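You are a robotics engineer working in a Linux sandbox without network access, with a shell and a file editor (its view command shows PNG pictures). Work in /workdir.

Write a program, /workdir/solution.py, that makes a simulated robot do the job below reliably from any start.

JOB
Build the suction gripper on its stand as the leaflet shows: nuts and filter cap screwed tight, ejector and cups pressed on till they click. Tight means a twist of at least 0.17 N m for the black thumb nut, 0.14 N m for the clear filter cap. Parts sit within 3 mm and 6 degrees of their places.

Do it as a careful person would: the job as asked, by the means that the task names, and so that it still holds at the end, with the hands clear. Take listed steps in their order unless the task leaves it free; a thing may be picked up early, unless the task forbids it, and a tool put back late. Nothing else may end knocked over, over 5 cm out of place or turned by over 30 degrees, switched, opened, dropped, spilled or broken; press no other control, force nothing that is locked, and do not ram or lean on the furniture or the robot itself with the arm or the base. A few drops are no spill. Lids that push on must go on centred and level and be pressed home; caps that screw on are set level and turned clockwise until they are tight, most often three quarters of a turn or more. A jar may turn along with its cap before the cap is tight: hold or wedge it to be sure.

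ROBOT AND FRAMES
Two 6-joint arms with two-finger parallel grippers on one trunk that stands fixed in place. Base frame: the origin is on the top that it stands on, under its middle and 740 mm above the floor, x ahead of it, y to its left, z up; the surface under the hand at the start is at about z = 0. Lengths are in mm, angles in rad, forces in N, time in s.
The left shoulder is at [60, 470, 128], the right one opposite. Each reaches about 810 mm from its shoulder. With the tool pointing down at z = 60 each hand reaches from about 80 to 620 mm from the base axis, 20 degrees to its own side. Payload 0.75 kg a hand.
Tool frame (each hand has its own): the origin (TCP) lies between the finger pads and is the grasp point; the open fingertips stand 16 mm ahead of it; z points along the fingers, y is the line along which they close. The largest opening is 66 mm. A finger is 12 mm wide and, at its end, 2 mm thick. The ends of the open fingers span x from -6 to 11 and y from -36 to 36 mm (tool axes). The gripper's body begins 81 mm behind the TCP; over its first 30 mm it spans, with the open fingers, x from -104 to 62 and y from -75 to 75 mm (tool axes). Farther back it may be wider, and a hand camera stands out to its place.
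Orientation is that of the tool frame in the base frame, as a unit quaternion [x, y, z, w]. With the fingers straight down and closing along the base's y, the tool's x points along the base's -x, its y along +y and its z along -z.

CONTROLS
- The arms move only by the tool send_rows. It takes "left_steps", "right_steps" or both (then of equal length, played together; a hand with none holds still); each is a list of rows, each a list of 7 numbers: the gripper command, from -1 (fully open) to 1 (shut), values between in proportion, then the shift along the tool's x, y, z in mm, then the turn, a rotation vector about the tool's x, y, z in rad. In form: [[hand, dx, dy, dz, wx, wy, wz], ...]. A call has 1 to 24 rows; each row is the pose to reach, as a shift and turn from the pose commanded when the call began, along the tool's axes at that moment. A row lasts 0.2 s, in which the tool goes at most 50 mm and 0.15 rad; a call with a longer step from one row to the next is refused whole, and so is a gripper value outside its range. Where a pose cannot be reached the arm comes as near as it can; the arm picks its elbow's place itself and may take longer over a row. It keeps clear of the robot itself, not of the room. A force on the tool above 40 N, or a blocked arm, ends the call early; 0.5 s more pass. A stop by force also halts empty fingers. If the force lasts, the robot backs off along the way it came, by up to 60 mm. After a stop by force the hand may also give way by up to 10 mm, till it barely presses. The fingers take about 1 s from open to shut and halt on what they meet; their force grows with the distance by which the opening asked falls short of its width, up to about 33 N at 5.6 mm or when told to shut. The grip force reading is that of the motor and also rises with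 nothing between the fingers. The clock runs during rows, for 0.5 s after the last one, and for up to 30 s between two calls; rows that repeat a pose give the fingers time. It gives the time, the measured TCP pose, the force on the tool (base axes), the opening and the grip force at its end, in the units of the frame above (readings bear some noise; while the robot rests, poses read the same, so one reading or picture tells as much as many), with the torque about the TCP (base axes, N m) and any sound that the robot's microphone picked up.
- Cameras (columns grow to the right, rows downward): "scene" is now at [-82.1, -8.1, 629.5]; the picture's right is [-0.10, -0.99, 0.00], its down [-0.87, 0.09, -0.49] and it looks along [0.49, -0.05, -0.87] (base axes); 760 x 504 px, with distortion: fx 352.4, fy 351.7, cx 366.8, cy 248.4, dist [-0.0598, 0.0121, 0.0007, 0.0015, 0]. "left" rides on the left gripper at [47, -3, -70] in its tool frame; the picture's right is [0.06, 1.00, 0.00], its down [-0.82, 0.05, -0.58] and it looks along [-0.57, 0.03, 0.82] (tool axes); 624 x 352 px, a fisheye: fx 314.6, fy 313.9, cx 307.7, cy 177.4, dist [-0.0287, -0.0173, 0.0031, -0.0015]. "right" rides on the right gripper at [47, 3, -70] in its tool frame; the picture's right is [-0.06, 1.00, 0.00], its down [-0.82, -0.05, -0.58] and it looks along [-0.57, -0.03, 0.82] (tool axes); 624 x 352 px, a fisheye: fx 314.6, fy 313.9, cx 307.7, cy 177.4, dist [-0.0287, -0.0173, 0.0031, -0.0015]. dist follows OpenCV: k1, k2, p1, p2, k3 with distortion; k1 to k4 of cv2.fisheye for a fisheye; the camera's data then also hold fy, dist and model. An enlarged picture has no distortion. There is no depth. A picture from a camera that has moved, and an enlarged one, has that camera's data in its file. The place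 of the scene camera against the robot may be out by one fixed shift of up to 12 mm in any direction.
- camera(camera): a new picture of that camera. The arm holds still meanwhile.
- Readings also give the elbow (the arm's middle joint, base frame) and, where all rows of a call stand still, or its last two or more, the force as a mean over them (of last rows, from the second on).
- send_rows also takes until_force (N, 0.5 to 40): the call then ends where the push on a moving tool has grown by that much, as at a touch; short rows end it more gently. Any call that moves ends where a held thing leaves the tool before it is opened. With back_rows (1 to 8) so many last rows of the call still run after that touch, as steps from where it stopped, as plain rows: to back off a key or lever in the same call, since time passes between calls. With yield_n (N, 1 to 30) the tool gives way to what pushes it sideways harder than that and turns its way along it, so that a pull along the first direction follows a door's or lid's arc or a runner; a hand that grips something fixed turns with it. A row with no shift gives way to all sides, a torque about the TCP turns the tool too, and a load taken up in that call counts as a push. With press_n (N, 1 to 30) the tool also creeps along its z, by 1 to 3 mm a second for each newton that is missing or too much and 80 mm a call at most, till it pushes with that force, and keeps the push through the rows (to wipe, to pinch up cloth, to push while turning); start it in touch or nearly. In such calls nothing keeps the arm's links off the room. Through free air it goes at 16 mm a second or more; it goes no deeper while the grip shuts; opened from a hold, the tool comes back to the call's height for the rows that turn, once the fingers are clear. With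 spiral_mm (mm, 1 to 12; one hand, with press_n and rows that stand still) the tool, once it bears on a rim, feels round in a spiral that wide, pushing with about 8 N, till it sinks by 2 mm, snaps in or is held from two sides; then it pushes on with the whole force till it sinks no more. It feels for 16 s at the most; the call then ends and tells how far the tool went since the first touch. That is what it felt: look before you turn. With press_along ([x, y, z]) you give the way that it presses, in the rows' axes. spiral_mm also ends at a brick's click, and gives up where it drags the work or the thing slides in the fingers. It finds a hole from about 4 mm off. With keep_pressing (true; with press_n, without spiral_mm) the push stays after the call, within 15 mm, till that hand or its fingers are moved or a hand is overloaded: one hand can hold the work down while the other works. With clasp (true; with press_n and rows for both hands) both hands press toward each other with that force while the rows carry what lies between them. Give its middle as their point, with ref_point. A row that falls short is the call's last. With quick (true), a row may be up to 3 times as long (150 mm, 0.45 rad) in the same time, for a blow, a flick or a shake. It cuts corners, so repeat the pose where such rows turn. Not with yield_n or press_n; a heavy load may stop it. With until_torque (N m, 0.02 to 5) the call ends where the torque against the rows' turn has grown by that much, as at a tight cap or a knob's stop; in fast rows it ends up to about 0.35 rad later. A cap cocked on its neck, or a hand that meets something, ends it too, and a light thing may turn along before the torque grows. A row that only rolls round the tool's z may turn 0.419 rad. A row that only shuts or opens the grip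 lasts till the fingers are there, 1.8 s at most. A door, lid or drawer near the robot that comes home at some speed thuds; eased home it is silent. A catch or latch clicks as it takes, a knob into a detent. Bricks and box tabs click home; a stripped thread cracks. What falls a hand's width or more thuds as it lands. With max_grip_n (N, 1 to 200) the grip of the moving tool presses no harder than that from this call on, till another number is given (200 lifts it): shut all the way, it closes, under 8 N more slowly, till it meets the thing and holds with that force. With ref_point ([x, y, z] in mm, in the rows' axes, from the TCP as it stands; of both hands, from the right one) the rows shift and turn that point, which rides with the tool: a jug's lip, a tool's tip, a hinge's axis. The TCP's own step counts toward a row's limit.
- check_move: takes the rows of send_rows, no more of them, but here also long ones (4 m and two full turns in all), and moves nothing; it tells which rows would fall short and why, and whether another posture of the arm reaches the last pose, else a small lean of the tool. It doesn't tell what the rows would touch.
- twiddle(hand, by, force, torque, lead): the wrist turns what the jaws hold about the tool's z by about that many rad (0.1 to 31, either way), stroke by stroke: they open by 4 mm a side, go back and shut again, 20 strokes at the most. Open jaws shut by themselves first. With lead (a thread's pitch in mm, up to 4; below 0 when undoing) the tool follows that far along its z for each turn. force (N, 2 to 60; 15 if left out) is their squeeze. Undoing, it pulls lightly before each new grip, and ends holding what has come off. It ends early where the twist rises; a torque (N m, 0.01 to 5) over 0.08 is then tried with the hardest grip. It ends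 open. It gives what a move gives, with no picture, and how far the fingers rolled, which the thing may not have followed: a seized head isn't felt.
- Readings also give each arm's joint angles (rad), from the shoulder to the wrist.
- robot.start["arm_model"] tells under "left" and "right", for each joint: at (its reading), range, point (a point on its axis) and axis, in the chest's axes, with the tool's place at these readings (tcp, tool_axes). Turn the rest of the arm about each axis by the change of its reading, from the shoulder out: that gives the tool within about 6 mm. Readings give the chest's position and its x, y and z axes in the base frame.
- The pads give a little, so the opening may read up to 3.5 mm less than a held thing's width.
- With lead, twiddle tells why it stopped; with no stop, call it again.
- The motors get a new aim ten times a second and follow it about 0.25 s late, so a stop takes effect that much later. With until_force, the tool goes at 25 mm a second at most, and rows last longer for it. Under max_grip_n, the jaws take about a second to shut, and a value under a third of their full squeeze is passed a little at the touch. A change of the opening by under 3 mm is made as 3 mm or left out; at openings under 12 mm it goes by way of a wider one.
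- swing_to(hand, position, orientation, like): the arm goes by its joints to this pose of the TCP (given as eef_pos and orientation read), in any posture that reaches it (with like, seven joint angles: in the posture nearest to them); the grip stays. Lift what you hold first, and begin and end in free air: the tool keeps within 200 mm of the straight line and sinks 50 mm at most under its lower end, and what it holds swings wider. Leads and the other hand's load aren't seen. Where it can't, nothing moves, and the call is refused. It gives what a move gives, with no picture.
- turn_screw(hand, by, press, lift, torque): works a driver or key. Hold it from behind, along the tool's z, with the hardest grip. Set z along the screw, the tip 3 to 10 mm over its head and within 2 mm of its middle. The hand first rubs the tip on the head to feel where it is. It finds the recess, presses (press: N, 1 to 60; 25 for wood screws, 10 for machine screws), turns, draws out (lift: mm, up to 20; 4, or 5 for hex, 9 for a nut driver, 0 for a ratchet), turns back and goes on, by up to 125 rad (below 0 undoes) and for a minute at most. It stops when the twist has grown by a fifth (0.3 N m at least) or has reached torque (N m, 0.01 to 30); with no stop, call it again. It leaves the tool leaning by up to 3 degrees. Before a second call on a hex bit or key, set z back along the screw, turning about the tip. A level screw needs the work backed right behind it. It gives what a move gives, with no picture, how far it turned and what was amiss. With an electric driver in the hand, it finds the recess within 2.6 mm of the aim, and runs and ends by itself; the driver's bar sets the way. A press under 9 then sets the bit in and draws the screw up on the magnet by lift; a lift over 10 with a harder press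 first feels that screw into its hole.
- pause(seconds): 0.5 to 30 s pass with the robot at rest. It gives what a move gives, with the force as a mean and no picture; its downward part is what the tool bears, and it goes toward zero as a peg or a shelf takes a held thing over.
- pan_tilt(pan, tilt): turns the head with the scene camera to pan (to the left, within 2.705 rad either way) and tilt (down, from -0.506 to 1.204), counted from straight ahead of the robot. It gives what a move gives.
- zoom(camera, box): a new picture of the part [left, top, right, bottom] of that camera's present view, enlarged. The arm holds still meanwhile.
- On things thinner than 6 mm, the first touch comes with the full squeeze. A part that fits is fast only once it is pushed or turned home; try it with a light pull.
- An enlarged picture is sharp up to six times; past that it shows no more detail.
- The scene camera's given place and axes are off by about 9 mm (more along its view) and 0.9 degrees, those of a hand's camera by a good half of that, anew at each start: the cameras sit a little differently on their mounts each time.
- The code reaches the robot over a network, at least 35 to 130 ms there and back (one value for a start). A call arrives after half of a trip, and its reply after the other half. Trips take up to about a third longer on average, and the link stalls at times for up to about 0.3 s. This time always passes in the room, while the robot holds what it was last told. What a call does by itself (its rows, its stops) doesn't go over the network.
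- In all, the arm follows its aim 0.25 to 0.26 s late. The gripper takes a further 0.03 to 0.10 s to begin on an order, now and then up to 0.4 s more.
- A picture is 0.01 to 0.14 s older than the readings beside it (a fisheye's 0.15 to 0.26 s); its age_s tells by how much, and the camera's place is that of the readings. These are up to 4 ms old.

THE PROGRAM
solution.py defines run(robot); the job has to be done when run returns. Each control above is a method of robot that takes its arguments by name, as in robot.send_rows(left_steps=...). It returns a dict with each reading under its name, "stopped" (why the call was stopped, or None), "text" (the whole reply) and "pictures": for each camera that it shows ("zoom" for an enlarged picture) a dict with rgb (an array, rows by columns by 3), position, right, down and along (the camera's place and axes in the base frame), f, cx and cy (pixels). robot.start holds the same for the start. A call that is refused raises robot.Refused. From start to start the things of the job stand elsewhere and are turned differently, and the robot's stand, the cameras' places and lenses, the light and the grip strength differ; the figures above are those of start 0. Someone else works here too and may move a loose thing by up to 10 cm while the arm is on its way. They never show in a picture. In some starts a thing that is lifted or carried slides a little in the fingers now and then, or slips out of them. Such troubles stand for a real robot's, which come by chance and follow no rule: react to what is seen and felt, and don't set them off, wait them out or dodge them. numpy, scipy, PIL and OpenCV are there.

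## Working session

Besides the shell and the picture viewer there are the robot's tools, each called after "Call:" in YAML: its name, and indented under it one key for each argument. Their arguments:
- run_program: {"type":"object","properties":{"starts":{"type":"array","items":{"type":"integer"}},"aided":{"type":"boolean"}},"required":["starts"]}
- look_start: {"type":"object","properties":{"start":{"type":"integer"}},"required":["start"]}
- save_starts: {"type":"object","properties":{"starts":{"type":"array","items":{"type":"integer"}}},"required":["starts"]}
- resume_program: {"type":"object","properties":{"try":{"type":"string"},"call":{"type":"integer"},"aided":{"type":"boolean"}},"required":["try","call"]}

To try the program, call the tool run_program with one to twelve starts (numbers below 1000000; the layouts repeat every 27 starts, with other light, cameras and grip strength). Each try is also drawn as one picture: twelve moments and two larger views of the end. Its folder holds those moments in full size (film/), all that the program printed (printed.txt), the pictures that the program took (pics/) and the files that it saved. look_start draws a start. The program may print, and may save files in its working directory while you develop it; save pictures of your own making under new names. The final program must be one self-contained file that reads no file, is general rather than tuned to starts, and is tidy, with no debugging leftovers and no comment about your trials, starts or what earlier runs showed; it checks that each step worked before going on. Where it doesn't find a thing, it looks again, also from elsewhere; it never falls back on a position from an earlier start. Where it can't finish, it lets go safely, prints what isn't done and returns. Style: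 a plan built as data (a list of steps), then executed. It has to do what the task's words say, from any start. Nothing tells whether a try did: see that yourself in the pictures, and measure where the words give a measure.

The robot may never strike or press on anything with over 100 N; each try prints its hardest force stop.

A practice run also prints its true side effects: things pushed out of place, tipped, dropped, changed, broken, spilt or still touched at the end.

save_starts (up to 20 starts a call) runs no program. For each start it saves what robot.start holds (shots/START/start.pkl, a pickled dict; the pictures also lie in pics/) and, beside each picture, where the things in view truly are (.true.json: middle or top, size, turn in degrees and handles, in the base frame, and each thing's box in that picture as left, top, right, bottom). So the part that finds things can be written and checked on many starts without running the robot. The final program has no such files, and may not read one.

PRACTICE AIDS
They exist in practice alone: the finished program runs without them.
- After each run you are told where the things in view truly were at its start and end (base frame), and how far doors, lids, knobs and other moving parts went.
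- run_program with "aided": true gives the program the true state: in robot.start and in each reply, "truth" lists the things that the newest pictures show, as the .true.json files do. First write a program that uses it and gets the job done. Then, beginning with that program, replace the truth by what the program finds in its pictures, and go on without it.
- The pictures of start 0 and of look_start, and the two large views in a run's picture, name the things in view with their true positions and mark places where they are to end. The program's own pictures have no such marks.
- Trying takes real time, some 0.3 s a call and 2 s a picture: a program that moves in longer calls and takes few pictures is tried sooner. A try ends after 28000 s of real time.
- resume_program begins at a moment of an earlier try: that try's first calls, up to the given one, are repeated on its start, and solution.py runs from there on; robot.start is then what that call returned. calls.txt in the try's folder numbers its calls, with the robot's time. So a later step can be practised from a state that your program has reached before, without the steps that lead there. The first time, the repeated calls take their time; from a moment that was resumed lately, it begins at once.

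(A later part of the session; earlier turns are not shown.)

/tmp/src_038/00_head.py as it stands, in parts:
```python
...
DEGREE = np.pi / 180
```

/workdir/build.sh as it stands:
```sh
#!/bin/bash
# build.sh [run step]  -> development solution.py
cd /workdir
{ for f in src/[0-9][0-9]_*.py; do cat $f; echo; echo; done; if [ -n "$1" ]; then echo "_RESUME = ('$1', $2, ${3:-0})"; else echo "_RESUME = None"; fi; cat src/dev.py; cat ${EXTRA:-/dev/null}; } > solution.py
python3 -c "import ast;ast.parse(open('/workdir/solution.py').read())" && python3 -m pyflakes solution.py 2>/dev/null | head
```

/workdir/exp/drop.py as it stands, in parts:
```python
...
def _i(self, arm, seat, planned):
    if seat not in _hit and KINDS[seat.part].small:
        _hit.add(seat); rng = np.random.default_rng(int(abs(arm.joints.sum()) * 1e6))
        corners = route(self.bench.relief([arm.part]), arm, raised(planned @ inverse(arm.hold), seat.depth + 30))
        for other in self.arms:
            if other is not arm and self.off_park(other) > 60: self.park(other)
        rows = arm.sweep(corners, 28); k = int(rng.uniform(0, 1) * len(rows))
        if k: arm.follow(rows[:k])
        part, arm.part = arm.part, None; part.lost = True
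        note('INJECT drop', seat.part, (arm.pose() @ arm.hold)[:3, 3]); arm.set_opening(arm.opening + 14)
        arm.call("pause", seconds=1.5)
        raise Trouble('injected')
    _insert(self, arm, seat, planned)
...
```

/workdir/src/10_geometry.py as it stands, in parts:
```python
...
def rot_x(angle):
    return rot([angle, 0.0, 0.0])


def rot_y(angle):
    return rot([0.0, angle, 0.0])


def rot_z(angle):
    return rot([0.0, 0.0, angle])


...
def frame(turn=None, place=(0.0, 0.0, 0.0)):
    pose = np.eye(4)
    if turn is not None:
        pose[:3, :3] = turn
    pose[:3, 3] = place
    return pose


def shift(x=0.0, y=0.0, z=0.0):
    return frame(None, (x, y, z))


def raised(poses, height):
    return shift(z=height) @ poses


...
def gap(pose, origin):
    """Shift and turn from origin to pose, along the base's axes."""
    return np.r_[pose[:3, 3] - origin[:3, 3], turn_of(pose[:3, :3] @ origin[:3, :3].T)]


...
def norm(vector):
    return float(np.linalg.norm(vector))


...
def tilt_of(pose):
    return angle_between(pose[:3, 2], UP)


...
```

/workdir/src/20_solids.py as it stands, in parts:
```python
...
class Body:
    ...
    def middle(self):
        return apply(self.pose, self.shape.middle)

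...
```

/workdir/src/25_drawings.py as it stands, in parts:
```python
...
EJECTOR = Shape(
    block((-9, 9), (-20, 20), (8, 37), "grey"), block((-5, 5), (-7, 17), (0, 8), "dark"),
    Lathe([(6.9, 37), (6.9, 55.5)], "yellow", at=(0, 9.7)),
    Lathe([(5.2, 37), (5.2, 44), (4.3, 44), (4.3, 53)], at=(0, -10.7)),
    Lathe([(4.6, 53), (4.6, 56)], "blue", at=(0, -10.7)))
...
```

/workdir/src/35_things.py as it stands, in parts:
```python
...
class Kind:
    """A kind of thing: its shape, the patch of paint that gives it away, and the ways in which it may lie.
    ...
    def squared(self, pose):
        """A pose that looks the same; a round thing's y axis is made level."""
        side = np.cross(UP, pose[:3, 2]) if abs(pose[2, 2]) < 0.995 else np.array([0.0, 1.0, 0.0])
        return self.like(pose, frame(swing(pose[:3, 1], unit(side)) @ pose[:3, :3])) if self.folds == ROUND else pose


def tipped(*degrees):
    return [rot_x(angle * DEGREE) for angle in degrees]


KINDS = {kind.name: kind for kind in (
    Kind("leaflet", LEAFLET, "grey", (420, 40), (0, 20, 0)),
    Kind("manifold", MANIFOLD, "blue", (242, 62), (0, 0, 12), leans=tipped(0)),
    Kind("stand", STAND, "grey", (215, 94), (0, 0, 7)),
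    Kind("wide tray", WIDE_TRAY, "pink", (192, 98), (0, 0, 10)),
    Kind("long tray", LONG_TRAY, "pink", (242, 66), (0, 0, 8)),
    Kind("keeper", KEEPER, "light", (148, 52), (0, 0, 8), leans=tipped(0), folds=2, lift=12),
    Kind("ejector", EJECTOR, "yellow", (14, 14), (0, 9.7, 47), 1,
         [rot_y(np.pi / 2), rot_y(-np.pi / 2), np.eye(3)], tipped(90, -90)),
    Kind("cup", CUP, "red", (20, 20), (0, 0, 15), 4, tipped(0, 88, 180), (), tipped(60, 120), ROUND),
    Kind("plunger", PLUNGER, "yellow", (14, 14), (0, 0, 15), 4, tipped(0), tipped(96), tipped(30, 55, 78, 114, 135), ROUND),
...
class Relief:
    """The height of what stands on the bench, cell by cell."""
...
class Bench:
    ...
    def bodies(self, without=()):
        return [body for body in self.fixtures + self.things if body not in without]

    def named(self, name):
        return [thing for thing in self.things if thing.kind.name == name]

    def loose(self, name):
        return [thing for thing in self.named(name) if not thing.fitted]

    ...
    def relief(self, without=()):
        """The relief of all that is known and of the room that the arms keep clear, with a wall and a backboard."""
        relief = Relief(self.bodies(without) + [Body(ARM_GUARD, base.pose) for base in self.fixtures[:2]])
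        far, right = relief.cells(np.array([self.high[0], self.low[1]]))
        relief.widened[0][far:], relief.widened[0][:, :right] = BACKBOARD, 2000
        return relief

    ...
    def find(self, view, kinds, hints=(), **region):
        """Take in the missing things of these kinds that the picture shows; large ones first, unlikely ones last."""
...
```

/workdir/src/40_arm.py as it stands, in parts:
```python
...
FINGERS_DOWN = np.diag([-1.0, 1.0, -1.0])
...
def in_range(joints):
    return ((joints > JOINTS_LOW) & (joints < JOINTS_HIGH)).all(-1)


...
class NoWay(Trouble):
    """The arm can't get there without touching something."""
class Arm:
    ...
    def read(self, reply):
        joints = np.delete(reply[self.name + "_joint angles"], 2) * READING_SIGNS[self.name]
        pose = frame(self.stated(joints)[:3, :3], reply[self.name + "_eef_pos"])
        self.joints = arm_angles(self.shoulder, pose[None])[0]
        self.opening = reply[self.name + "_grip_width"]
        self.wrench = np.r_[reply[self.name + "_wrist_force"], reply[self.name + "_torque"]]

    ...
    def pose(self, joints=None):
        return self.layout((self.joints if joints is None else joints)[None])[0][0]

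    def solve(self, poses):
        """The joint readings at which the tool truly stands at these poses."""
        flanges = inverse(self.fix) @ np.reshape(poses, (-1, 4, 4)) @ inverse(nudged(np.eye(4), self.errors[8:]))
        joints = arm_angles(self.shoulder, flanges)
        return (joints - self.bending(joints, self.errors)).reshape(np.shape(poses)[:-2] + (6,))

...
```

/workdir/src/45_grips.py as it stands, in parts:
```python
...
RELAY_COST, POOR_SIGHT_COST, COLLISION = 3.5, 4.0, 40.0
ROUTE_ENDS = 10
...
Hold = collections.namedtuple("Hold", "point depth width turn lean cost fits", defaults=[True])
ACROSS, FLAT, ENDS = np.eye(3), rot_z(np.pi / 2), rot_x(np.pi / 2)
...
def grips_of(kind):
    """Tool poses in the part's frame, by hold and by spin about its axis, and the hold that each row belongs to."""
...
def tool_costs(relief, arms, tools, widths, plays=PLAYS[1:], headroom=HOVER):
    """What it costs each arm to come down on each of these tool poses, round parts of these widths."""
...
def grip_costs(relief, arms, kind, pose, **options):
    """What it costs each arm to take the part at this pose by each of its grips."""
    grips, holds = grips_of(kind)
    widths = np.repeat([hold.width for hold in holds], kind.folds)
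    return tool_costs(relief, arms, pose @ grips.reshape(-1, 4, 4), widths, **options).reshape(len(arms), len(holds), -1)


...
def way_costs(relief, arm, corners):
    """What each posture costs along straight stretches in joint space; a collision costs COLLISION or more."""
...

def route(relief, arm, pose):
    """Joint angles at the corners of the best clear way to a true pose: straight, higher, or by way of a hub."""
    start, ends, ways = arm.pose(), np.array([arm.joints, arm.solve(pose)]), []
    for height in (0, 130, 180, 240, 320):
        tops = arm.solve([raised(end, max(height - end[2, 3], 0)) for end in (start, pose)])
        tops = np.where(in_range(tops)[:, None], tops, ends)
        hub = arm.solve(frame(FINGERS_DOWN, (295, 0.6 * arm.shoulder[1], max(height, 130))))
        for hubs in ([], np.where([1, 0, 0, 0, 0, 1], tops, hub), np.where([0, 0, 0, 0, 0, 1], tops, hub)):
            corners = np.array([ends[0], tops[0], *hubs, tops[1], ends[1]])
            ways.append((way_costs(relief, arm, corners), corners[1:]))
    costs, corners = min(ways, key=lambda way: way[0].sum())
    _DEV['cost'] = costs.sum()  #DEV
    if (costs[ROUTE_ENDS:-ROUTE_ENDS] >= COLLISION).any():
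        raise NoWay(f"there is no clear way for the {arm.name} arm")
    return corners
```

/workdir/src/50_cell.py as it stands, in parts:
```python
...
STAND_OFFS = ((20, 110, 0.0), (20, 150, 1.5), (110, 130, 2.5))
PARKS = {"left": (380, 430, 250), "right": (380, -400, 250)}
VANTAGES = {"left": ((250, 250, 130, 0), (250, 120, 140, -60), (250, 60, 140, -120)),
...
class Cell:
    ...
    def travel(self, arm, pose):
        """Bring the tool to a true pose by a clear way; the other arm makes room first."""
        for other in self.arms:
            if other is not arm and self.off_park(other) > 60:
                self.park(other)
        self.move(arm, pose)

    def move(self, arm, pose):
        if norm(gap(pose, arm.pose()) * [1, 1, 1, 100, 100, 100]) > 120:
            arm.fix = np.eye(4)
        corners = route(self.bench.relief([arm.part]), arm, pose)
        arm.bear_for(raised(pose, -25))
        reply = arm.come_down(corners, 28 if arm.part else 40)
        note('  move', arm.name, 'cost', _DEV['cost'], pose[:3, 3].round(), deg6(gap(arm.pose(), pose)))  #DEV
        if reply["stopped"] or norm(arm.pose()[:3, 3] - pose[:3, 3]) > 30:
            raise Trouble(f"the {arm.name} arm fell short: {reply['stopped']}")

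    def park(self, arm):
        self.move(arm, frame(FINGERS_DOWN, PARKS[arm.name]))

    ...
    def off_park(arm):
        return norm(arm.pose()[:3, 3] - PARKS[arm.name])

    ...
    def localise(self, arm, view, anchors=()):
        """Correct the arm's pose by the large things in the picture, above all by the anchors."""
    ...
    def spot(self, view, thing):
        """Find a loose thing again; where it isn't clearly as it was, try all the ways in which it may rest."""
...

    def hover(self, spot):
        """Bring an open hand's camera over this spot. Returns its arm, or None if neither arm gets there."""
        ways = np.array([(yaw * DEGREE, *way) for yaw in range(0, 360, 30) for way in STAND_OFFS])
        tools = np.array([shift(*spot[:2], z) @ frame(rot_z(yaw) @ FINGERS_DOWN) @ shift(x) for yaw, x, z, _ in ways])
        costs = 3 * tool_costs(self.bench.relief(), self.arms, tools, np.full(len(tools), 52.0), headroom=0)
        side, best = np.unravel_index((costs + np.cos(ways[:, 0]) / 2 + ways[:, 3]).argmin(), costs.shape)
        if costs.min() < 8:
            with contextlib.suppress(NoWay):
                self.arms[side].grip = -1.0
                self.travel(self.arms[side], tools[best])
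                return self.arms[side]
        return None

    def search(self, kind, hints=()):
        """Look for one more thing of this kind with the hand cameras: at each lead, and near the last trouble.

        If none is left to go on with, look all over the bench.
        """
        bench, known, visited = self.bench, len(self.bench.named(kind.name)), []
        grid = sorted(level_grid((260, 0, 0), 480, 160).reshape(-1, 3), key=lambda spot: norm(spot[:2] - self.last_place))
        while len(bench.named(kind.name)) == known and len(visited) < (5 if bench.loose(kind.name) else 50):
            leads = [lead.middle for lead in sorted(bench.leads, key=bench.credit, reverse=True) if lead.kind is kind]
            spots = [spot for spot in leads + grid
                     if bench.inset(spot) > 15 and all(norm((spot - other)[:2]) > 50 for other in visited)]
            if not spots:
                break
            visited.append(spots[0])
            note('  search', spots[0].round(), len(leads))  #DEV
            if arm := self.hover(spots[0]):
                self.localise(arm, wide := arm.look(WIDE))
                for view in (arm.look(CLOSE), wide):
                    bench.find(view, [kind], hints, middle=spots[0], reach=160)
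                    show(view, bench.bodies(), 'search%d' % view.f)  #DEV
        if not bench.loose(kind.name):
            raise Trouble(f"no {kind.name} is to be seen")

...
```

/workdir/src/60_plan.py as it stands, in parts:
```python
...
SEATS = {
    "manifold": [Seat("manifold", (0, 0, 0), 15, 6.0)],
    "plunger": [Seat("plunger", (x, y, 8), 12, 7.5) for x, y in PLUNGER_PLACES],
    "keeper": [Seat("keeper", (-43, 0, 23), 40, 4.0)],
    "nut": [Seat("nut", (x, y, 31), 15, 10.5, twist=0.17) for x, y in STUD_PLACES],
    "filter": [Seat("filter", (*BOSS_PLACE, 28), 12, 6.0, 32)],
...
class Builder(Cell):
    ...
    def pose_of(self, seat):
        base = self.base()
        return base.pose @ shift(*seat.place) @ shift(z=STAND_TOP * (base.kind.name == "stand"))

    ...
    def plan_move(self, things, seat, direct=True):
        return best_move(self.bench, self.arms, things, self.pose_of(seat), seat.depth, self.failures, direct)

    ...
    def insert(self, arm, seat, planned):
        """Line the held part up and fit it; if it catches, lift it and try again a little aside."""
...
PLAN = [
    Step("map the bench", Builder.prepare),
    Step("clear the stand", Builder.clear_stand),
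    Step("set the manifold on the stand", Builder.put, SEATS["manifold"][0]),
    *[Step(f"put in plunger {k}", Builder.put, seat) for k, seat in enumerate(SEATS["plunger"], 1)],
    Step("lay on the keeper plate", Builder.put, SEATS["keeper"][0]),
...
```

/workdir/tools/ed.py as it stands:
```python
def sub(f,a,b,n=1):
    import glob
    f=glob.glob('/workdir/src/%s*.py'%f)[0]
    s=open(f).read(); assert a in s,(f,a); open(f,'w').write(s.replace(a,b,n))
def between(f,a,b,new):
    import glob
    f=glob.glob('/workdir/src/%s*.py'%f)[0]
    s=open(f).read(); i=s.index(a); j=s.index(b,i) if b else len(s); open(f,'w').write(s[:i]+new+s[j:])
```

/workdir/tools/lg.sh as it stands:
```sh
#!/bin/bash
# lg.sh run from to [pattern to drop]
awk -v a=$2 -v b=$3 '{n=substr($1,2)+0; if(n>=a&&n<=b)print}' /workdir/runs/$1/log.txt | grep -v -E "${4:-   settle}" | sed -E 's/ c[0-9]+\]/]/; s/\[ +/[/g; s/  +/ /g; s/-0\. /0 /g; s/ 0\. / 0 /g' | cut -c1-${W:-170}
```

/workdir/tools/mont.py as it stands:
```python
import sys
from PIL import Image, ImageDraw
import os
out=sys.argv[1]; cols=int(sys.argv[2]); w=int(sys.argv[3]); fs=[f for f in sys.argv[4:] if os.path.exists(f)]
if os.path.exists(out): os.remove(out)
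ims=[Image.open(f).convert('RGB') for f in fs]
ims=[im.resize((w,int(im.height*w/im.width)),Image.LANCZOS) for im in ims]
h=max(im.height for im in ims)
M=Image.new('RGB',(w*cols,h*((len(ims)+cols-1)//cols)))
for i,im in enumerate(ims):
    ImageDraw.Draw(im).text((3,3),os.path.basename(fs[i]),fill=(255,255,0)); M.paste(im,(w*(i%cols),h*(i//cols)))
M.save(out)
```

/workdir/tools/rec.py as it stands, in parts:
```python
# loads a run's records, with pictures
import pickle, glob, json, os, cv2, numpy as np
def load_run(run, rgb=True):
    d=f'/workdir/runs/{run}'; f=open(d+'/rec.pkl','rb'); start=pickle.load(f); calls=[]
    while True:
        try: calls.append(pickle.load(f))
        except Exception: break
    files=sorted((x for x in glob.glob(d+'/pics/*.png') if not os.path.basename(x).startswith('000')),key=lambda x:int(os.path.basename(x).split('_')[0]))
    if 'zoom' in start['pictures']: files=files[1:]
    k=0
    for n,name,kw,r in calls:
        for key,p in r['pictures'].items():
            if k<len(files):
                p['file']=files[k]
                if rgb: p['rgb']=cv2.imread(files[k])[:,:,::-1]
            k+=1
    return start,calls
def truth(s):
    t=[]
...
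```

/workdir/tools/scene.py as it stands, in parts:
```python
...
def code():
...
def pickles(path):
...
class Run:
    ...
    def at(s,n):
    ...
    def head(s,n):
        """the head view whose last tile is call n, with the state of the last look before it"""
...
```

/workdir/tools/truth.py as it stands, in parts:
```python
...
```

```bash
cd /workdir; cat > /tmp/mc3.py <<'E'
# lying parts close beside the stand: which share can be taken?
import sys,re,time,collections; sys.path.insert(0,'/workdir/tools')
from scene import *
m=code(); name=sys.argv[1]; exec(sys.argv[2]); N=int(sys.argv[3]); rng=np.random.default_rng(1); res=[]
STEP={'plunger':5,'nut':9,'filter':12,'cap':13,'ejector':15,'cup':18}; step=STEP[name]
for run in sys.argv[4:]:
    R=Run(m,run); S=pickles(f'/workdir/runs/{run}/states.pkl')
    st=[s for s in S if s['step']==step]
    n=max(k for k in R.looks if k<=st[0]['call']); b,arm,view=R.at(n); B=b.bench; arm.part=None
    for a in b.arms: a.fix=np.eye(4)
    kind=m.KINDS[name]; seat=m.PLAN[step].seat; man=B.named('manifold')[0]; b.seated={m.SEATS['manifold'][0]:man}
    home=b.pose_of(seat); L=[t for t in B.loose(name) if m.norm(t.middle[:2]-man.middle[:2])>60 or t.middle[2]<45]
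    t=L[-1]; rel=B.relief([t]); bare=m.Relief(B.bodies([t])); stand=m.Relief([B.named('stand')[0]])
    for k in range(N):
        while True:
            p=man.middle[:2]+rng.uniform(-1,1,2)*[100,170]
            rests=kind.odd[:1] or [r for r in kind.rests if abs(r[2,2])<0.2]
            if name in('nut','cup','filter','cap') and rng.uniform()<0.4: rests=[r for r in kind.rests+kind.odd+kind.leans if abs(r[2,2])>0.99]
            t.pose=m.shift(*p)@m.frame(m.rot_z(rng.uniform(0,6.3)))@rests[rng.integers(len(rests))]
            if bare.at(t.skin).max()<1 and stand.at(t.skin,12).max()>5: break
        grips,holds=m.grips_of(kind); t.pose=kind.squared(t.pose)
        picks=m.grip_costs(rel,b.arms,kind,t.pose)+np.array([h.cost for h in holds])[:,None]
        res.append(picks.min())
res=np.array(res); print(name,'inf',np.isinf(res).mean(),'>6',(res>6).mean(),len(res))
E
R="038_start59 038_start60 038_start62 038_start64"
time python3 /tmp/mc3.py plunger "pass" 15 $R &
python3 /tmp/mc3.py plunger "m.HOLDS['plunger']+=[m.Hold((0,0,z),14,10,m.ACROSS,180,3,False) for z in (6,22,33,43)]" 15 $R; wait
for k in nut filter cap ejector cup; do python3 /tmp/mc3.py $k pass 15 $R; done
```

```text
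plunger inf 0.2833333333333333 >6 0.3 60
plunger inf 0.0 >6 0.06666666666666667 60
nut inf 0.0 >6 0.016666666666666666 60
filter inf 0.06666666666666667 >6 0.15 60
cap inf 0.0 >6 0.0 60
ejector inf 0.0 >6 0.0 60
cup inf 0.0 >6 0.016666666666666666 60
real	0m2.927s
user	0m2.781s
sys	0m0.097s
```

```bash
cd /workdir; cat > /tmp/e.py <<'E'
exec(open('/workdir/tools/ed.py').read())
between('45','HOLDS = {','\nMove = ','''HOLDS = {
    "manifold": [Hold((0, 0, 10), 11.5, 56, ACROSS, 30, 0),
                 *[Hold((x, 0, 10), 11.5, 56, ACROSS, 15, 4) for x in (-22, 22)]],
    "plunger": [Hold((0, 0, 36), 6, 9.6, ACROSS, 180, 0), Hold((0, 0, 29), 12.5, 10, ACROSS, 180, 1.5),
                Hold((0, 0, 29), 14.4, 10, ACROSS, 60, 2), Hold((0, 0, 47), 10, 10, ACROSS, 30, 2),
                Hold((0, 0, 27.5), 13.5, 55, ENDS, 0, 6),
                *[Hold((0, 0, z), 14, 10, ACROSS, 180, 3, False) for z in (6, 22, 33, 43)]],
    "keeper": [Hold((0, 0, 4), 11, 52, ACROSS, 30, 0), Hold((0, 0, 4), 14, 52, ACROSS, 8, 2)],
    "nut": [Hold((0, 0, 10), 9.5, 23.4, ACROSS, 180, 0), Hold((0, 0, 10.5), 13, 23.4, ACROSS, 180, 0.9),
            Hold((0, 0, 7), 13, 23.4, ACROSS, 180, 1.5), Hold((0, 0, 7.5), 9, 15, ENDS, 0, 1)],
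    "filter": [Hold((0, 0, 13), 8, 14, ACROSS, 180, 0), Hold((0, 0, 13), 13, 14, ACROSS, 180, 1),
               Hold((0, 0, 11), 12, 22, ENDS, 0, 2), *[Hold((0, 0, z), 14, 14, ACROSS, 180, 3, False) for z in (4, 18)]],
    "cap": [Hold((0, 0, 23), 6, 31.6, ACROSS, 180, 0), Hold((0, 0, 24), 12, 31.6, ACROSS, 180, 0.8),
            Hold((0, 0, 18), 6, 36, ENDS, 0, 2)],
    "ejector": [Hold((0, 0, 24), 8, 40, ACROSS, 180, 0), Hold((0, 0, 24), 12, 40, ACROSS, 180, 0.5),
                Hold((0, 0, 28), 10, 18, FLAT, 180, 0.3), Hold((0, 7, 28), 11, 56, ENDS, 180, 3)],
    "cup": [Hold((0, 0, 17), 8, 21, ACROSS, 180, 0), Hold((0, 0, 17), 12, 21, ACROSS, 180, 0.6),
            Hold((0, 0, 4), 11, 14, ACROSS, 180, 2.5, False), Hold((0, 0, 13.5), 10, 27, ENDS, 0, 2)]}
''')
E
python3 /tmp/e.py; R="038_start59 038_start60 038_start62 038_start64"; python3 /tmp/mc3.py filter pass 15 $R
grep -n "TROUBLE\|INJECT" runs/042_start110/log.txt | cut -c1-150 | tail -12; ls runs/042_start110/dbg | grep -A6 -B1 survey | tail -40 | tr '\n' ' '; python3 tools/truth.py 042_start110 ejector | tail -3
```

```text
filter inf 0.03333333333333333 >6 0.08333333333333333 60
637:[661 1116s c99] TROUBLE injected 
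692:[716 1198s c104] INJECT drop cap [300.3 -84.1  95.9]
693:[718 1201s c104] TROUBLE injected 
794:[822 1372s c115] TROUBLE the ejector isn't where it was 
807:[844 1406s c118] INJECT drop ejector [297.1 -26.8  93.2]
808:[846 1410s c118] TROUBLE injected 
924:[1001 1796s c178] TROUBLE no ejector is to be seen 
999:[1089 1990s c230] TROUBLE the ejector isn't where it was 
1114:[1239 2351s c270] TROUBLE no ejector is to be seen 
1212:[1351 2562s c302] TROUBLE no ejector is to be seen 
1319:[1487 2874s c352] TROUBLE no ejector is to be seen 
1417:[1599 3085s c383] TROUBLE no ejector is to be seen 
1024_search403.jpg -- 1089_ejector.jpg 1099_survey.jpg 1103_search229.jpg 1103_search403.jpg 1109_search229.jpg 1109_search403.jpg 1114_search229.jpg 1114_search403.jpg -- 1239_search403.jpg 1250_survey.jpg 1254_search229.jpg 1254_search403.jpg 1259_search229.jpg 1259_search403.jpg 1262_search229.jpg 1262_search403.jpg -- 1351_search403.jpg 1363_survey.jpg 1367_search229.jpg 1367_search403.jpg 1372_search229.jpg 1372_search403.jpg 1377_search229.jpg 1377_search403.jpg -- 1487_search403.jpg 1498_survey.jpg 1502_search229.jpg 1502_search403.jpg 1507_search229.jpg 1507_search403.jpg 1510_search229.jpg 1510_search403.jpg -- 1599_search403.jpg 1611_survey.jpg 1:243,-410,9,43,90 821:228,-500,9,34,90 840:228,-500,9,126,90 842:229,-500,66,179,89 843:296,-17,251,-87,0 844:297,-26,119,-89,1 845:290,-42,72,-90,29
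```

```bash
cd /workdir; ls runs/042_start110/dbg | awk '$0>"0845" && $0<"0900"' | tr '\n' ' '; cd runs/042_start110/dbg; python3 /workdir/tools/mont.py /tmp/a.png 2 800 $(ls | awk '$0>"0845" && $0<"0900"' | grep -E "survey|403" | head -4)
```

```text
0858_survey.jpg 0862_search229.jpg 0862_search403.jpg 0868_search229.jpg 0868_search403.jpg 0871_search229.jpg 0871_search403.jpg 0874_search229.jpg 0874_search403.jpg 0878_search229.jpg 0878_search403.jpg 0883_search229.jpg 0883_search403.jpg 0886_search229.jpg 0886_search403.jpg 0892_search229.jpg 0892_search403.jpg 0897_search229.jpg 0897_search403.jpg 
```

View /tmp/a.png

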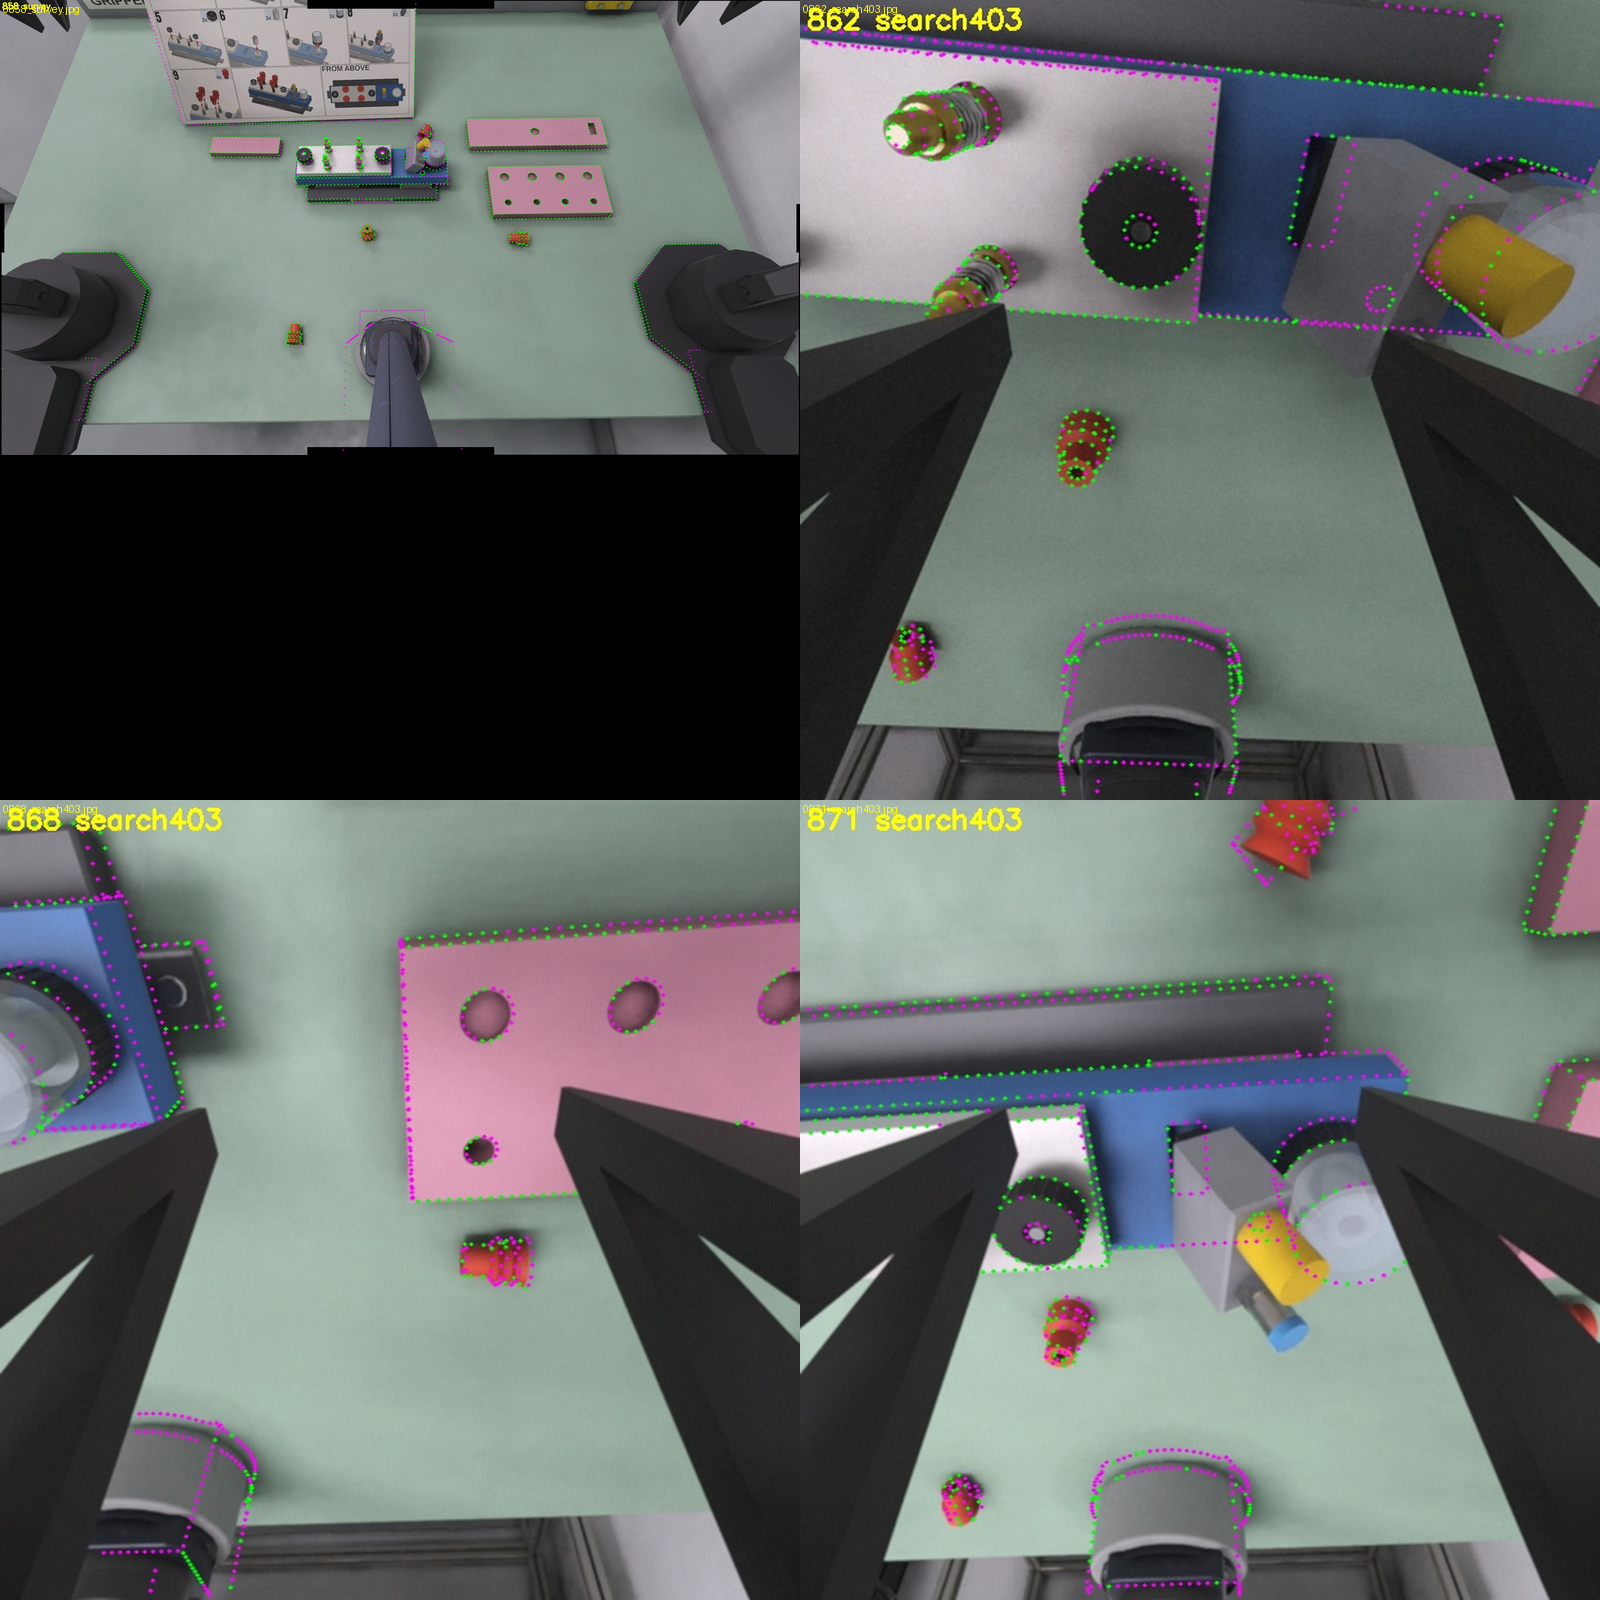

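```bash
cd /workdir; cat > /tmp/t22.py <<'E'
import sys,time; sys.path.insert(0,'/workdir/tools')
from scene import *
m=code(); R=Run(m,'042_start110'); k=m.KINDS['ejector']
def go(b,view,**reg):
    B=b.bench; B.things=[t for t in B.things if t.kind is not k]; t0=time.time(); B.leads=[]
    for t in B.things:
        if t.kind.name in('cap','nut','plunger','filter'): assert t.fitted
    B.find(view,[k],**reg)
    print([(t.middle.round(),round(t.score,2),round(np.degrees(m.tilt_of(t.pose)))) for t in B.named('ejector')],[(t.middle.round(),round(t.score,2),round(np.degrees(m.tilt_of(t.pose)))) for t in B.leads],round(time.time()-t0,1))
go(*R.head(858))
for n in (861,862,870,871):
    b,arm,view=R.at(n); b.localise(arm,view); go(b,view,middle=(260,0),reach=160)
E
python3 /tmp/t22.py
cat > /tmp/e.py <<'E'
exec(open('/workdir/tools/ed.py').read())
sub('35','''def tipped(*degrees):
    return [rot_x(angle * DEGREE) for angle in degrees]
''','''def tipped(*degrees):
    return [rot_x(angle * DEGREE) for angle in degrees]


def toppled(*degrees):
    return [rot_y(angle * DEGREE) for angle in degrees]
''')
sub('35','''    Kind("ejector", EJECTOR, "yellow", (14, 14), (0, 9.7, 47), 1,
         [rot_y(np.pi / 2), rot_y(-np.pi / 2), np.eye(3)], tipped(90, -90)),
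''','''    Kind("ejector", EJECTOR, "yellow", (14, 14), (0, 9.7, 47), 1, toppled(90, -90, 0), tipped(90, -90),
         tipped(25, -25) + toppled(28, -28, 65, -65, 115, -115)),
''')
E
python3 /tmp/e.py; python3 /tmp/t22.py
```

```text
[] [(array([ 709., -515.,   20.]), 0.3, 90), (array([ 711., -514.,   20.]), 0.29, 90), (array([ 728., -431.,   20.]), 0.27, 90), (array([ 727., -515.,   20.]), 0.26, 90)] 13.3
[] [] 0.0
[] [] 0.0
[] [(array([285., -42.,  68.]), 0.27, 90), (array([285., -42.,  68.]), 0.27, 90)] 7.8
[] [(array([284., -42.,  68.]), 0.26, 90), (array([284., -42.,  68.]), 0.26, 90)] 9.4
[(array([286., -42.,  77.]), 0.67, 28)] [] 17.0
[] [] 0.0
[] [] 0.0
[(array([291., -42.,  74.]), 0.64, 28)] [] 13.0
[(array([290., -42.,  74.]), 0.65, 28)] [] 15.9
```

```bash
cd /workdir; cat > /tmp/e.py <<'E'
exec(open('/workdir/tools/ed.py').read())
between('45','def route(','',"""def route(relief, arm, joints, pose):
    \"\"\"Joint angles at the corners of the best clear way from these to a true pose: straight, higher, or by a hub.\"\"\"
    start, ends, ways = arm.pose(joints), np.array([joints, arm.solve(pose)]), []
    for height in (0, 130, 180, 240, 320):
        tops = arm.solve([raised(end, max(height - end[2, 3], 0)) for end in (start, pose)])
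        tops = np.where(in_range(tops)[:, None], tops, ends)
        hub = arm.solve(frame(FINGERS_DOWN, (295, 0.6 * arm.shoulder[1], max(height, 130))))
        for hubs in ([], np.where([1, 0, 0, 0, 0, 1], tops, hub), np.where([0, 0, 0, 0, 0, 1], tops, hub)):
            corners = np.array([ends[0], tops[0], *hubs, tops[1], ends[1]])
            ways.append((way_costs(relief, arm, corners), corners[1:]))
    costs, corners = min(ways, key=lambda way: way[0].sum())
    _DEV['cost'] = costs.sum()  #DEV
    if (costs[ROUTE_ENDS:-ROUTE_ENDS] >= COLLISION).any():
        raise NoWay(f"there is no clear way for the {arm.name} arm")
    return corners
""")
sub('50','corners = route(self.bench.relief([arm.part]), arm, pose)','corners = route(self.bench.relief([arm.part]), arm, arm.joints, pose)')
between('50','    def hover(','    def search(','''    def hover(self, spot):
        """Bring an open hand's camera over this spot. Returns its arm, or None if neither gets there and back."""
        relief = self.bench.relief()
        ways = np.array([(yaw * DEGREE, *way) for yaw in range(0, 360, 30) for way in STAND_OFFS])
        tools = np.array([shift(*spot[:2], z) @ frame(rot_z(yaw) @ FINGERS_DOWN) @ shift(x) for yaw, x, z, _ in ways])
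        costs = 3 * tool_costs(relief, self.arms, tools, np.full(len(tools), 52.0), headroom=0)
        side, best = np.unravel_index((costs + np.cos(ways[:, 0]) / 2 + ways[:, 3]).argmin(), costs.shape)
        if costs.min() < 8:
            with contextlib.suppress(NoWay):
                arm, arm.grip = self.arms[side], -1.0
                route(relief, arm, arm.solve(tools[best]), PARKS[arm.name])
                self.travel(arm, tools[best])
                return arm
        return None

''')
sub('50','''                arm, arm.grip = self.arms[side], -1.0
''','''                arm = self.arms[side]
                arm.grip = -1.0
''')
sub('50','''PARKS = {"left": (380, 430, 250), "right": (380, -400, 250)}''','''PARKS = {"left": frame(FINGERS_DOWN, (380, 430, 250)), "right": frame(FINGERS_DOWN, (380, -400, 250))}''')
sub('50','self.move(arm, frame(FINGERS_DOWN, PARKS[arm.name]))','self.move(arm, PARKS[arm.name])')
sub('50','return norm(arm.pose()[:3, 3] - PARKS[arm.name])','return norm(gap(arm.pose(), PARKS[arm.name])[:3])')
E
python3 /tmp/e.py; sed -i 's/route(self.bench.relief(\[arm.part\]), arm, raised/route(self.bench.relief([arm.part]), arm, arm.joints, raised/' exp/*.py; grep -n "PARKS" src/*.py exp/*.py tools/*.py
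cat >> /tmp/t22.py <<'E'
b.seated={m.SEATS['manifold'][0]:b.bench.named('manifold')[0]}
mv=b.plan_move(b.bench.named('ejector'),m.SEATS['ejector'][0]); print(mv.cost,mv.final,mv.hold)
E
sed -i 's/^go(\*R.head(858))//; s/(861,862,870,871)/(871,)/' /tmp/t22.py; python3 /tmp/t22.py
```

```text
src/50_cell.py:5:PARKS = {"left": frame(FINGERS_DOWN, (380, 430, 250)), "right": frame(FINGERS_DOWN, (380, -400, 250))}
src/50_cell.py:36:        self.move(arm, PARKS[arm.name])
src/50_cell.py:40:        return norm(gap(arm.pose(), PARKS[arm.name])[:3])
src/50_cell.py:293:                route(relief, arm, arm.solve(tools[best]), PARKS[arm.name])
exp/e10.py:3:    l.follow(l.sweep([l.solve(frame(FINGERS_DOWN,PARKS['left']))],40))
[(array([290., -42.,  74.]), 0.65, 28)] [] 14.8
1.0939672979025294 True Hold(point=(0, 0, 24), depth=8, width=40, turn=array([[1., 0., 0.],
       [0., 1., 0.],
       [0., 0., 1.]]), lean=180, cost=0, fits=True)
```

```bash
cd /workdir; grep -n "STEP" runs/042_start112/log.txt | sed -n '9,14p' | cut -c1-100;  grep -n "STEP" runs/042_start108/log.txt | sed -n '7,12p' | cut -c1-100; grep -n "STEP 15" runs/042_start110/log.txt | cut -c1-100
```

```text
188:[193 292s c34] STEP 5 put in plunger 3
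205:[216 320s c38] STEP 5 put in plunger 3
263:[258 398s c44] STEP 6 put in plunger 4
296:[300 467s c52] STEP 6 put in plunger 4
319:[333 518s c59] STEP 6 put in plunger 4
323:[342 518s c63] STEP 6 put in plunger 4
130:[132 200s c24] STEP 4 put in plunger 2
166:[159 246s c27] STEP 5 put in plunger 3
183:[185 287s c31] STEP 5 put in plunger 3
224:[240 386s c46] STEP 5 put in plunger 3
228:[249 386s c49] STEP 5 put in plunger 3
232:[258 386s c53] STEP 5 put in plunger 3
789:[820 1366s c114] STEP 15 press in the ejector
797:[833 1380s c117] STEP 15 press in the ejector
811:[858 1418s c133] STEP 15 press in the ejector
927:[1012 1806s c192] STEP 15 press in the ejector
1002:[1099 1996s c245] STEP 15 press in the ejector
1117:[1250 2361s c284] STEP 15 press in the ejector
1215:[1363 2577s c315] STEP 15 press in the ejector
1322:[1498 2884s c364] STEP 15 press in the ejector
```

```bash
cd /workdir; cat > exp/upto7.py <<'E'
del PLAN[8:]
E
EXTRA=exp/upto7.py ./build.sh 042_start108 5 185
```

```text
(no output)
```

Call:
resume_program:
  try: "042_start108"
  call: 185
  aided: true

```text
start 108: the program ran to its end; ended at 569 s after 154 calls; force stops 0; side effects: none; picture: runs/043_start108/film.png
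truly, at the start (base frame, mm): blue manifold middle [228.0, 283.0, 23.0], turned -70.0 degrees; keeper plate middle [372.0, 337.0, 16.0], turned -95.0 degrees; white filter middle [394.0, -463.0, 11.0], turned 176.0 degrees; brass plunger middle [378.0, -38.0, 28.0], turned 132.0 degrees; brass plunger middle [69.0, -18.0, 28.0], turned -166.0 degrees; brass plunger middle [410.0, -103.0, 28.0], turned -139.0 degrees; brass plunger middle [275.0, -398.0, 28.0], turned -137.0 degrees; black thumb nut middle [186.0, -165.0, 8.0], turned 23.0 degrees; black thumb nut middle [204.0, -49.0, 8.0], turned 32.0 degrees; clear filter cap middle [470.0, -174.0, 18.0], turned 10.0 degrees; vacuum ejector middle [95.0, -278.0, 9.0], turned -141.0 degrees; red suction cup middle [201.0, -1.0, 10.0], turned 153.0 degrees; red suction cup middle [331.0, -416.0, 10.0], turned 6.0 degrees; red suction cup middle [213.0, -123.0, 10.0], turned -35.0 degrees; red suction cup middle [159.0, -59.0, 10.0], turned -91.0 degrees; leaflet middle [559.0, 80.0, 133.0], turned -97.0 degrees
truly, at the end (base frame, mm): blue manifold middle [295.0, 28.0, 51.0], turned -90.0 degrees; keeper plate middle [295.0, 71.0, 55.0], turned 90.0 degrees; white filter middle [394.0, -463.0, 11.0], turned 176.0 degrees; brass plunger middle [279.0, 46.0, 64.0], turned 144.0 degrees; brass plunger middle [279.0, 96.0, 64.0], turned 21.0 degrees; brass plunger middle [310.0, 96.0, 64.0], turned -98.0 degrees; brass plunger middle [311.0, 46.0, 64.0], turned 105.0 degrees; black thumb nut middle [186.0, -165.0, 8.0], turned 23.0 degrees; black thumb nut middle [204.0, -49.0, 8.0], turned 32.0 degrees; clear filter cap middle [470.0, -174.0, 18.0], turned 10.0 degrees; vacuum ejector middle [95.0, -278.0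, 9.0], turned -141.0 degrees; red suction cup middle [201.0, -1.0, 10.0], turned 153.0 degrees; red suction cup middle [331.0, -416.0, 10.0], turned 6.0 degrees; red suction cup middle [213.0, -123.0, 10.0], turned -35.0 degrees; red suction cup middle [159.0, -59.0, 10.0], turned -91.0 degrees; leaflet middle [559.0, 80.0, 133.0], turned -97.0 degrees
The suction gripper is built.
```

```bash
cd /workdir; tools/lg.sh 043_start108 0 9999 "   settle|lower|localise|follow|move" | head -60; EXTRA=exp/upto7.py ./build.sh 042_start112 6 300
```

```text
[185 0s] resumed left [0 0 -0.5 0 0.3 0 ]
[185 0s] resumed right [-0.1 -1.9 -3. -0.1 0.4 -0.2]
[185 0s] STEP 5 put in plunger 3
[185 0s] plan right plunger 14.07 [235. 5. 7.] [87. -150. 10.] w 10 tilts [15, 2]
[187 297s] refind plunger [0.68] [0.1 0.6 -0.7 -0.1 0 -0.1] TRUE-1.5,-0.9,+1.0/t96~95
[190 302s] refind plunger [0.68] [0.5 1.1 -0.3 -0.8 -0.2 -0.3] TRUE-2.0,-2.0,+1.3/t96~95
[194 309s] refind plunger [0.67] [-0.1 0.3 -0.6 -0.4 -0.1 -0.2] TRUE-2.0,-2.3,+1.9/t96~94
[195 311s] at grip [2.5 -1.6 0.2 -0.1 0 0 ]
[196 313s] shut 8.60 [2.1 -1.9 -0.3 0 0. -0.2]
[197 313s] held plunger [63.7] [0.2 -3. 1.1 0.2 0.1 -0.4] TRUE-1.4,-2.7,+0.5/t96~94
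[199 316s] seen plunger [-49.1 -64.7 -17.6 91.5 23.9 -0.1] TRUE-0.2,-1.8,+1.8/t96~94
[199 316s] trial lift 10.81 lag 1.24 True
[211 335s] refind plunger [0.71] [-1.1 -0.2 0 0 0.9 0.4] TRUE+1.2,-3.2,+0.2/t96~95
[211 335s] plan right plunger 5.24 [60. -149. 7.] final w 10 tilts [43, 52]
[214 344s] refind plunger [0.65] [-0.2 -0.4 -1.4 0 0 0.2] TRUE+1.4,-2.8,+1.6/t96~95
[218 351s] refind plunger [0.72] [-0.3 -0.2 -0.7 0 0.1 -0.2] TRUE+1.7,-2.7,+2.2/t96~95
[219 353s] at grip [2.1 -0.3 -1.1 -0.3 0 0.1]
[220 355s] shut 8.40 [2.6 -0.9 -1.4 -0.5 -0.2 -0.1]
[221 355s] held plunger [79.] [0.5 -0.1 0.3 0 0.6 0 ] TRUE+1.1,-2.6,+1.9/t96~94
[225 368s] line up [-5.9 1.7 39.2 -0.1 0.3 0 ] TRUE+0.4,+0.2,-0.7/t2~0
[229 376s] line up [-0.2 0.2 21.9 0.1 0.1 0 ] TRUE+0.7,-0.3,-0.4/t1~0
[231 379s] line up [0.4 -0.5 17. -0.1 -0.2 0 ] TRUE+0.2,+0.3,-0.5/t1~0
[238 387s] sketch lost 0.60 [61.4 61.4 61.4]
[238 387s] held plunger [48.2] [-0.1 -0.1 0 0 0.9 0 ] TRUE-1.3,-0.9,+0.2/t1~0
[238 387s] seen plunger [0.1 0.2 0.2 -0.1 0.1 0 ] TRUE+0.4,-0.3,+0.2/t1~0
[241 391s] refind plunger [0.61] [-0.5 0 0.2 -0.2 1.4 0 ] TRUE-0.7,-0.7,+0.3/t0~1
[241 391s] seated plunger [-1.2 -0.1 0.2 -0.2 1.4 0 ] TRUE+1.1,-0.1,+0.3/t0~1
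[241 391s] STEP 6 put in plunger 4
[241 391s] plan right plunger 10.74 [419. -31. 7.] [87. -150. 10.] w 10 tilts [9, 9]
[244 402s] refind plunger [0.63] [1.2 -0.3 -0.2 0.1 -0.1 0.5] TRUE-1.8,+0.4,+0.5/t96~95
[248 409s] refind plunger [0.72] [-0.1 0 0 0. -0.4 -0.3] TRUE-1.7,+0.4,+0.5/t96~95
[249 412s] at grip [0.5 -0.2 -0.8 0.1 0.3 0.2]
[250 413s] shut 8.60 [2.3 -1.2 -1.2 -0.2 -0.1 -0.5]
[251 413s] held plunger [69.8] [0. -0.1 0.9 0.1 -0.9 0.1] TRUE-1.9,+0.1,-0.5/t96~94
[264 435s] refind plunger [0.7] [0.1 0.1 0.3 0.1 0.1 -0.9] TRUE+0.8,-3.6,-0.0/t96~95
[264 435s] plan right plunger 5.29 [61. -149. 7.] final w 10 tilts [43, 52]
[267 444s] refind plunger [0.66] [-1.1 -0.7 -1.5 0 0.1 0 ] TRUE+1.8,-2.9,+1.5/t96~95
[271 451s] refind plunger [0.71] [0.1 0.4 -0.5 0 0.5 -0.1] TRUE+1.7,-3.3,+2.0/t96~95
[272 453s] at grip [1.2 -0.1 -1.6 -0.4 -0.6 -0.1]
[273 455s] shut 8.60 [1.2 -0.4 -1.6 -0.4 -0.6 -0.1]
[274 455s] held plunger [79.2] [-0.2 -0.1 0.3 0 0.8 0.1] TRUE+1.9,-3.7,+1.8/t96~94
[278 468s] line up [-3.7 0.9 40.2 0 0.1 0 ] TRUE+0.5,+0.0,-0.7/t1~0
[282 476s] line up [-0.5 0.2 21.6 0.1 0.1 0 ] TRUE+0.4,-0.3,-1.1/t1~0
[284 478s] line up [-0.2 -1. 18.1 -0.2 -0.2 0 ] TRUE+0.1,-0.2,-0.6/t1~0
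[291 486s] sketch lost 0.64 [65.5 65.5 65.5]
[291 486s] held plunger [52.3] [0.3 0 -0.1 0.1 1.5 0 ] TRUE-1.5,-0.9,+0.4/t0~0
[291 486s] seen plunger [0.3 0.2 0.1 0 0.7 0 ] TRUE+0.2,-0.3,+0.4/t0~0
[294 491s] refind plunger [0.62] [0.7 0.2 -0.1 -0.2 -0.4 0 ] TRUE-1.6,-0.9,+0.6/t0~0
[294 491s] seated plunger [0.9 0.1 -0.1 -0.2 -0.4 0 ] TRUE+0.2,-0.3,+0.6/t0~0
[294 491s] STEP 7 lay on the keeper plate
[294 491s] plan left keeper 0.60 [375. 338. 16.] final w 52 tilts [0, 0]
[297 501s] refind keeper [0.92] [0.6 -0.2 0 0 0.1 0 ] TRUE-3.4,-0.6,-0.0/t0~0
[301 508s] refind keeper [0.93] [-0.3 -0.3 0.2 0.1 0.1 -0.2] TRUE-3.2,-0.3,-0.2/t0~0
[303 510s] refind keeper [0.93] [0.1 0 0.2 0 0.1 0.2] TRUE-3.3,-0.4,-0.3/t0~0
[304 512s] at grip [-0.8 -0.3 0 0 -0.1 -0.2]
[305 514s] shut 51.40 [-1.3 -0.1 -1.2 0 0. -0.2]
[306 514s] held keeper [90.6] [-0.1 -0.2 0 0.1 0 0.1] TRUE-2.9,-0.3,-0.3/t0~0
[310 525s] line up [2.4 -2.3 65.8 0.6 -0.3 -0.1] TRUE+0.3,+1.3,-0.8/t1~0
[314 532s] line up [0.2 1. 50.1 -0.2 -0.2 0.1] TRUE-1.4,-0.0,-0.1/t0~0
[318 540s] line up [-1.2 0.1 44.1 0.3 0.3 -0.1] TRUE-1.0,-0.1,-0.1/t1~0
```

Call:
resume_program:
  try: "042_start112"
  call: 300
  aided: true

```text
start 112: the program ran to its end; ended at 614 s after 97 calls; force stops 0; side effects: none; picture: runs/044_start112/film.png
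truly, at the start (base frame, mm): blue manifold middle [6.0, 293.0, 23.0], turned -12.0 degrees; keeper plate middle [286.0, 254.0, 16.0], turned -98.0 degrees; white filter middle [112.0, -12.0, 11.0], turned 108.0 degrees; brass plunger middle [400.0, -214.0, 28.0], turned 48.0 degrees; brass plunger middle [41.0, -127.0, 28.0], turned -128.0 degrees; brass plunger middle [-47.0, -129.0, 28.0], turned -140.0 degrees; brass plunger middle [487.0, -175.0, 28.0], turned -180.0 degrees; black thumb nut middle [96.0, -92.0, 8.0], turned 123.0 degrees; black thumb nut middle [277.0, 71.0, 8.0], turned -161.0 degrees; clear filter cap middle [342.0, -326.0, 18.0], turned -40.0 degrees; vacuum ejector middle [250.0, -455.0, 9.0], turned -179.0 degrees; red suction cup middle [123.0, 117.0, 14.0], turned -150.0 degrees; red suction cup middle [339.0, -419.0, 10.0], turned -180.0 degrees; red suction cup middle [259.0, 8.0, 10.0], turned -68.0 degrees; red suction cup middle [223.0, -222.0, 10.0], turned 112.0 degrees; keeper rest middle [286.0, 254.0, 6.0], turned -98.0 degrees
truly, at the end (base frame, mm): blue manifold middle [195.0, 29.0, 51.0], turned -90.0 degrees; keeper plate middle [194.0, 71.0, 55.0], turned -90.0 degrees; white filter middle [112.0, -12.0, 11.0], turned 108.0 degrees; brass plunger middle [179.0, 96.0, 64.0], turned -87.0 degrees; brass plunger middle [211.0, 96.0, 64.0], turned -83.0 degrees; brass plunger middle [179.0, 46.0, 64.0], turned -174.0 degrees; brass plunger middle [211.0, 46.0, 64.0], turned 134.0 degrees; black thumb nut middle [96.0, -92.0, 8.0], turned 123.0 degrees; black thumb nut middle [277.0, 71.0, 8.0], turned -161.0 degrees; clear filter cap middle [342.0, -326.0, 18.0], turned -40.0 degrees; vacuum ejector middle [250.0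, -455.0, 9.0], turned -179.0 degrees; red suction cup middle [119.0, 129.0, 14.0], turned -112.0 degrees; red suction cup middle [339.0, -419.0, 10.0], turned -180.0 degrees; red suction cup middle [26.0, 135.0, 10.0], turned -83.0 degrees; red suction cup middle [223.0, -222.0, 10.0], turned 112.0 degrees; keeper rest middle [285.0, 253.0, 6.0], turned -99.0 degrees
put in plunger 4: the fingers didn't close on the plunger as they should
lay on the keeper plate: the keeper slipped out of the fingers
The suction gripper is built.
```

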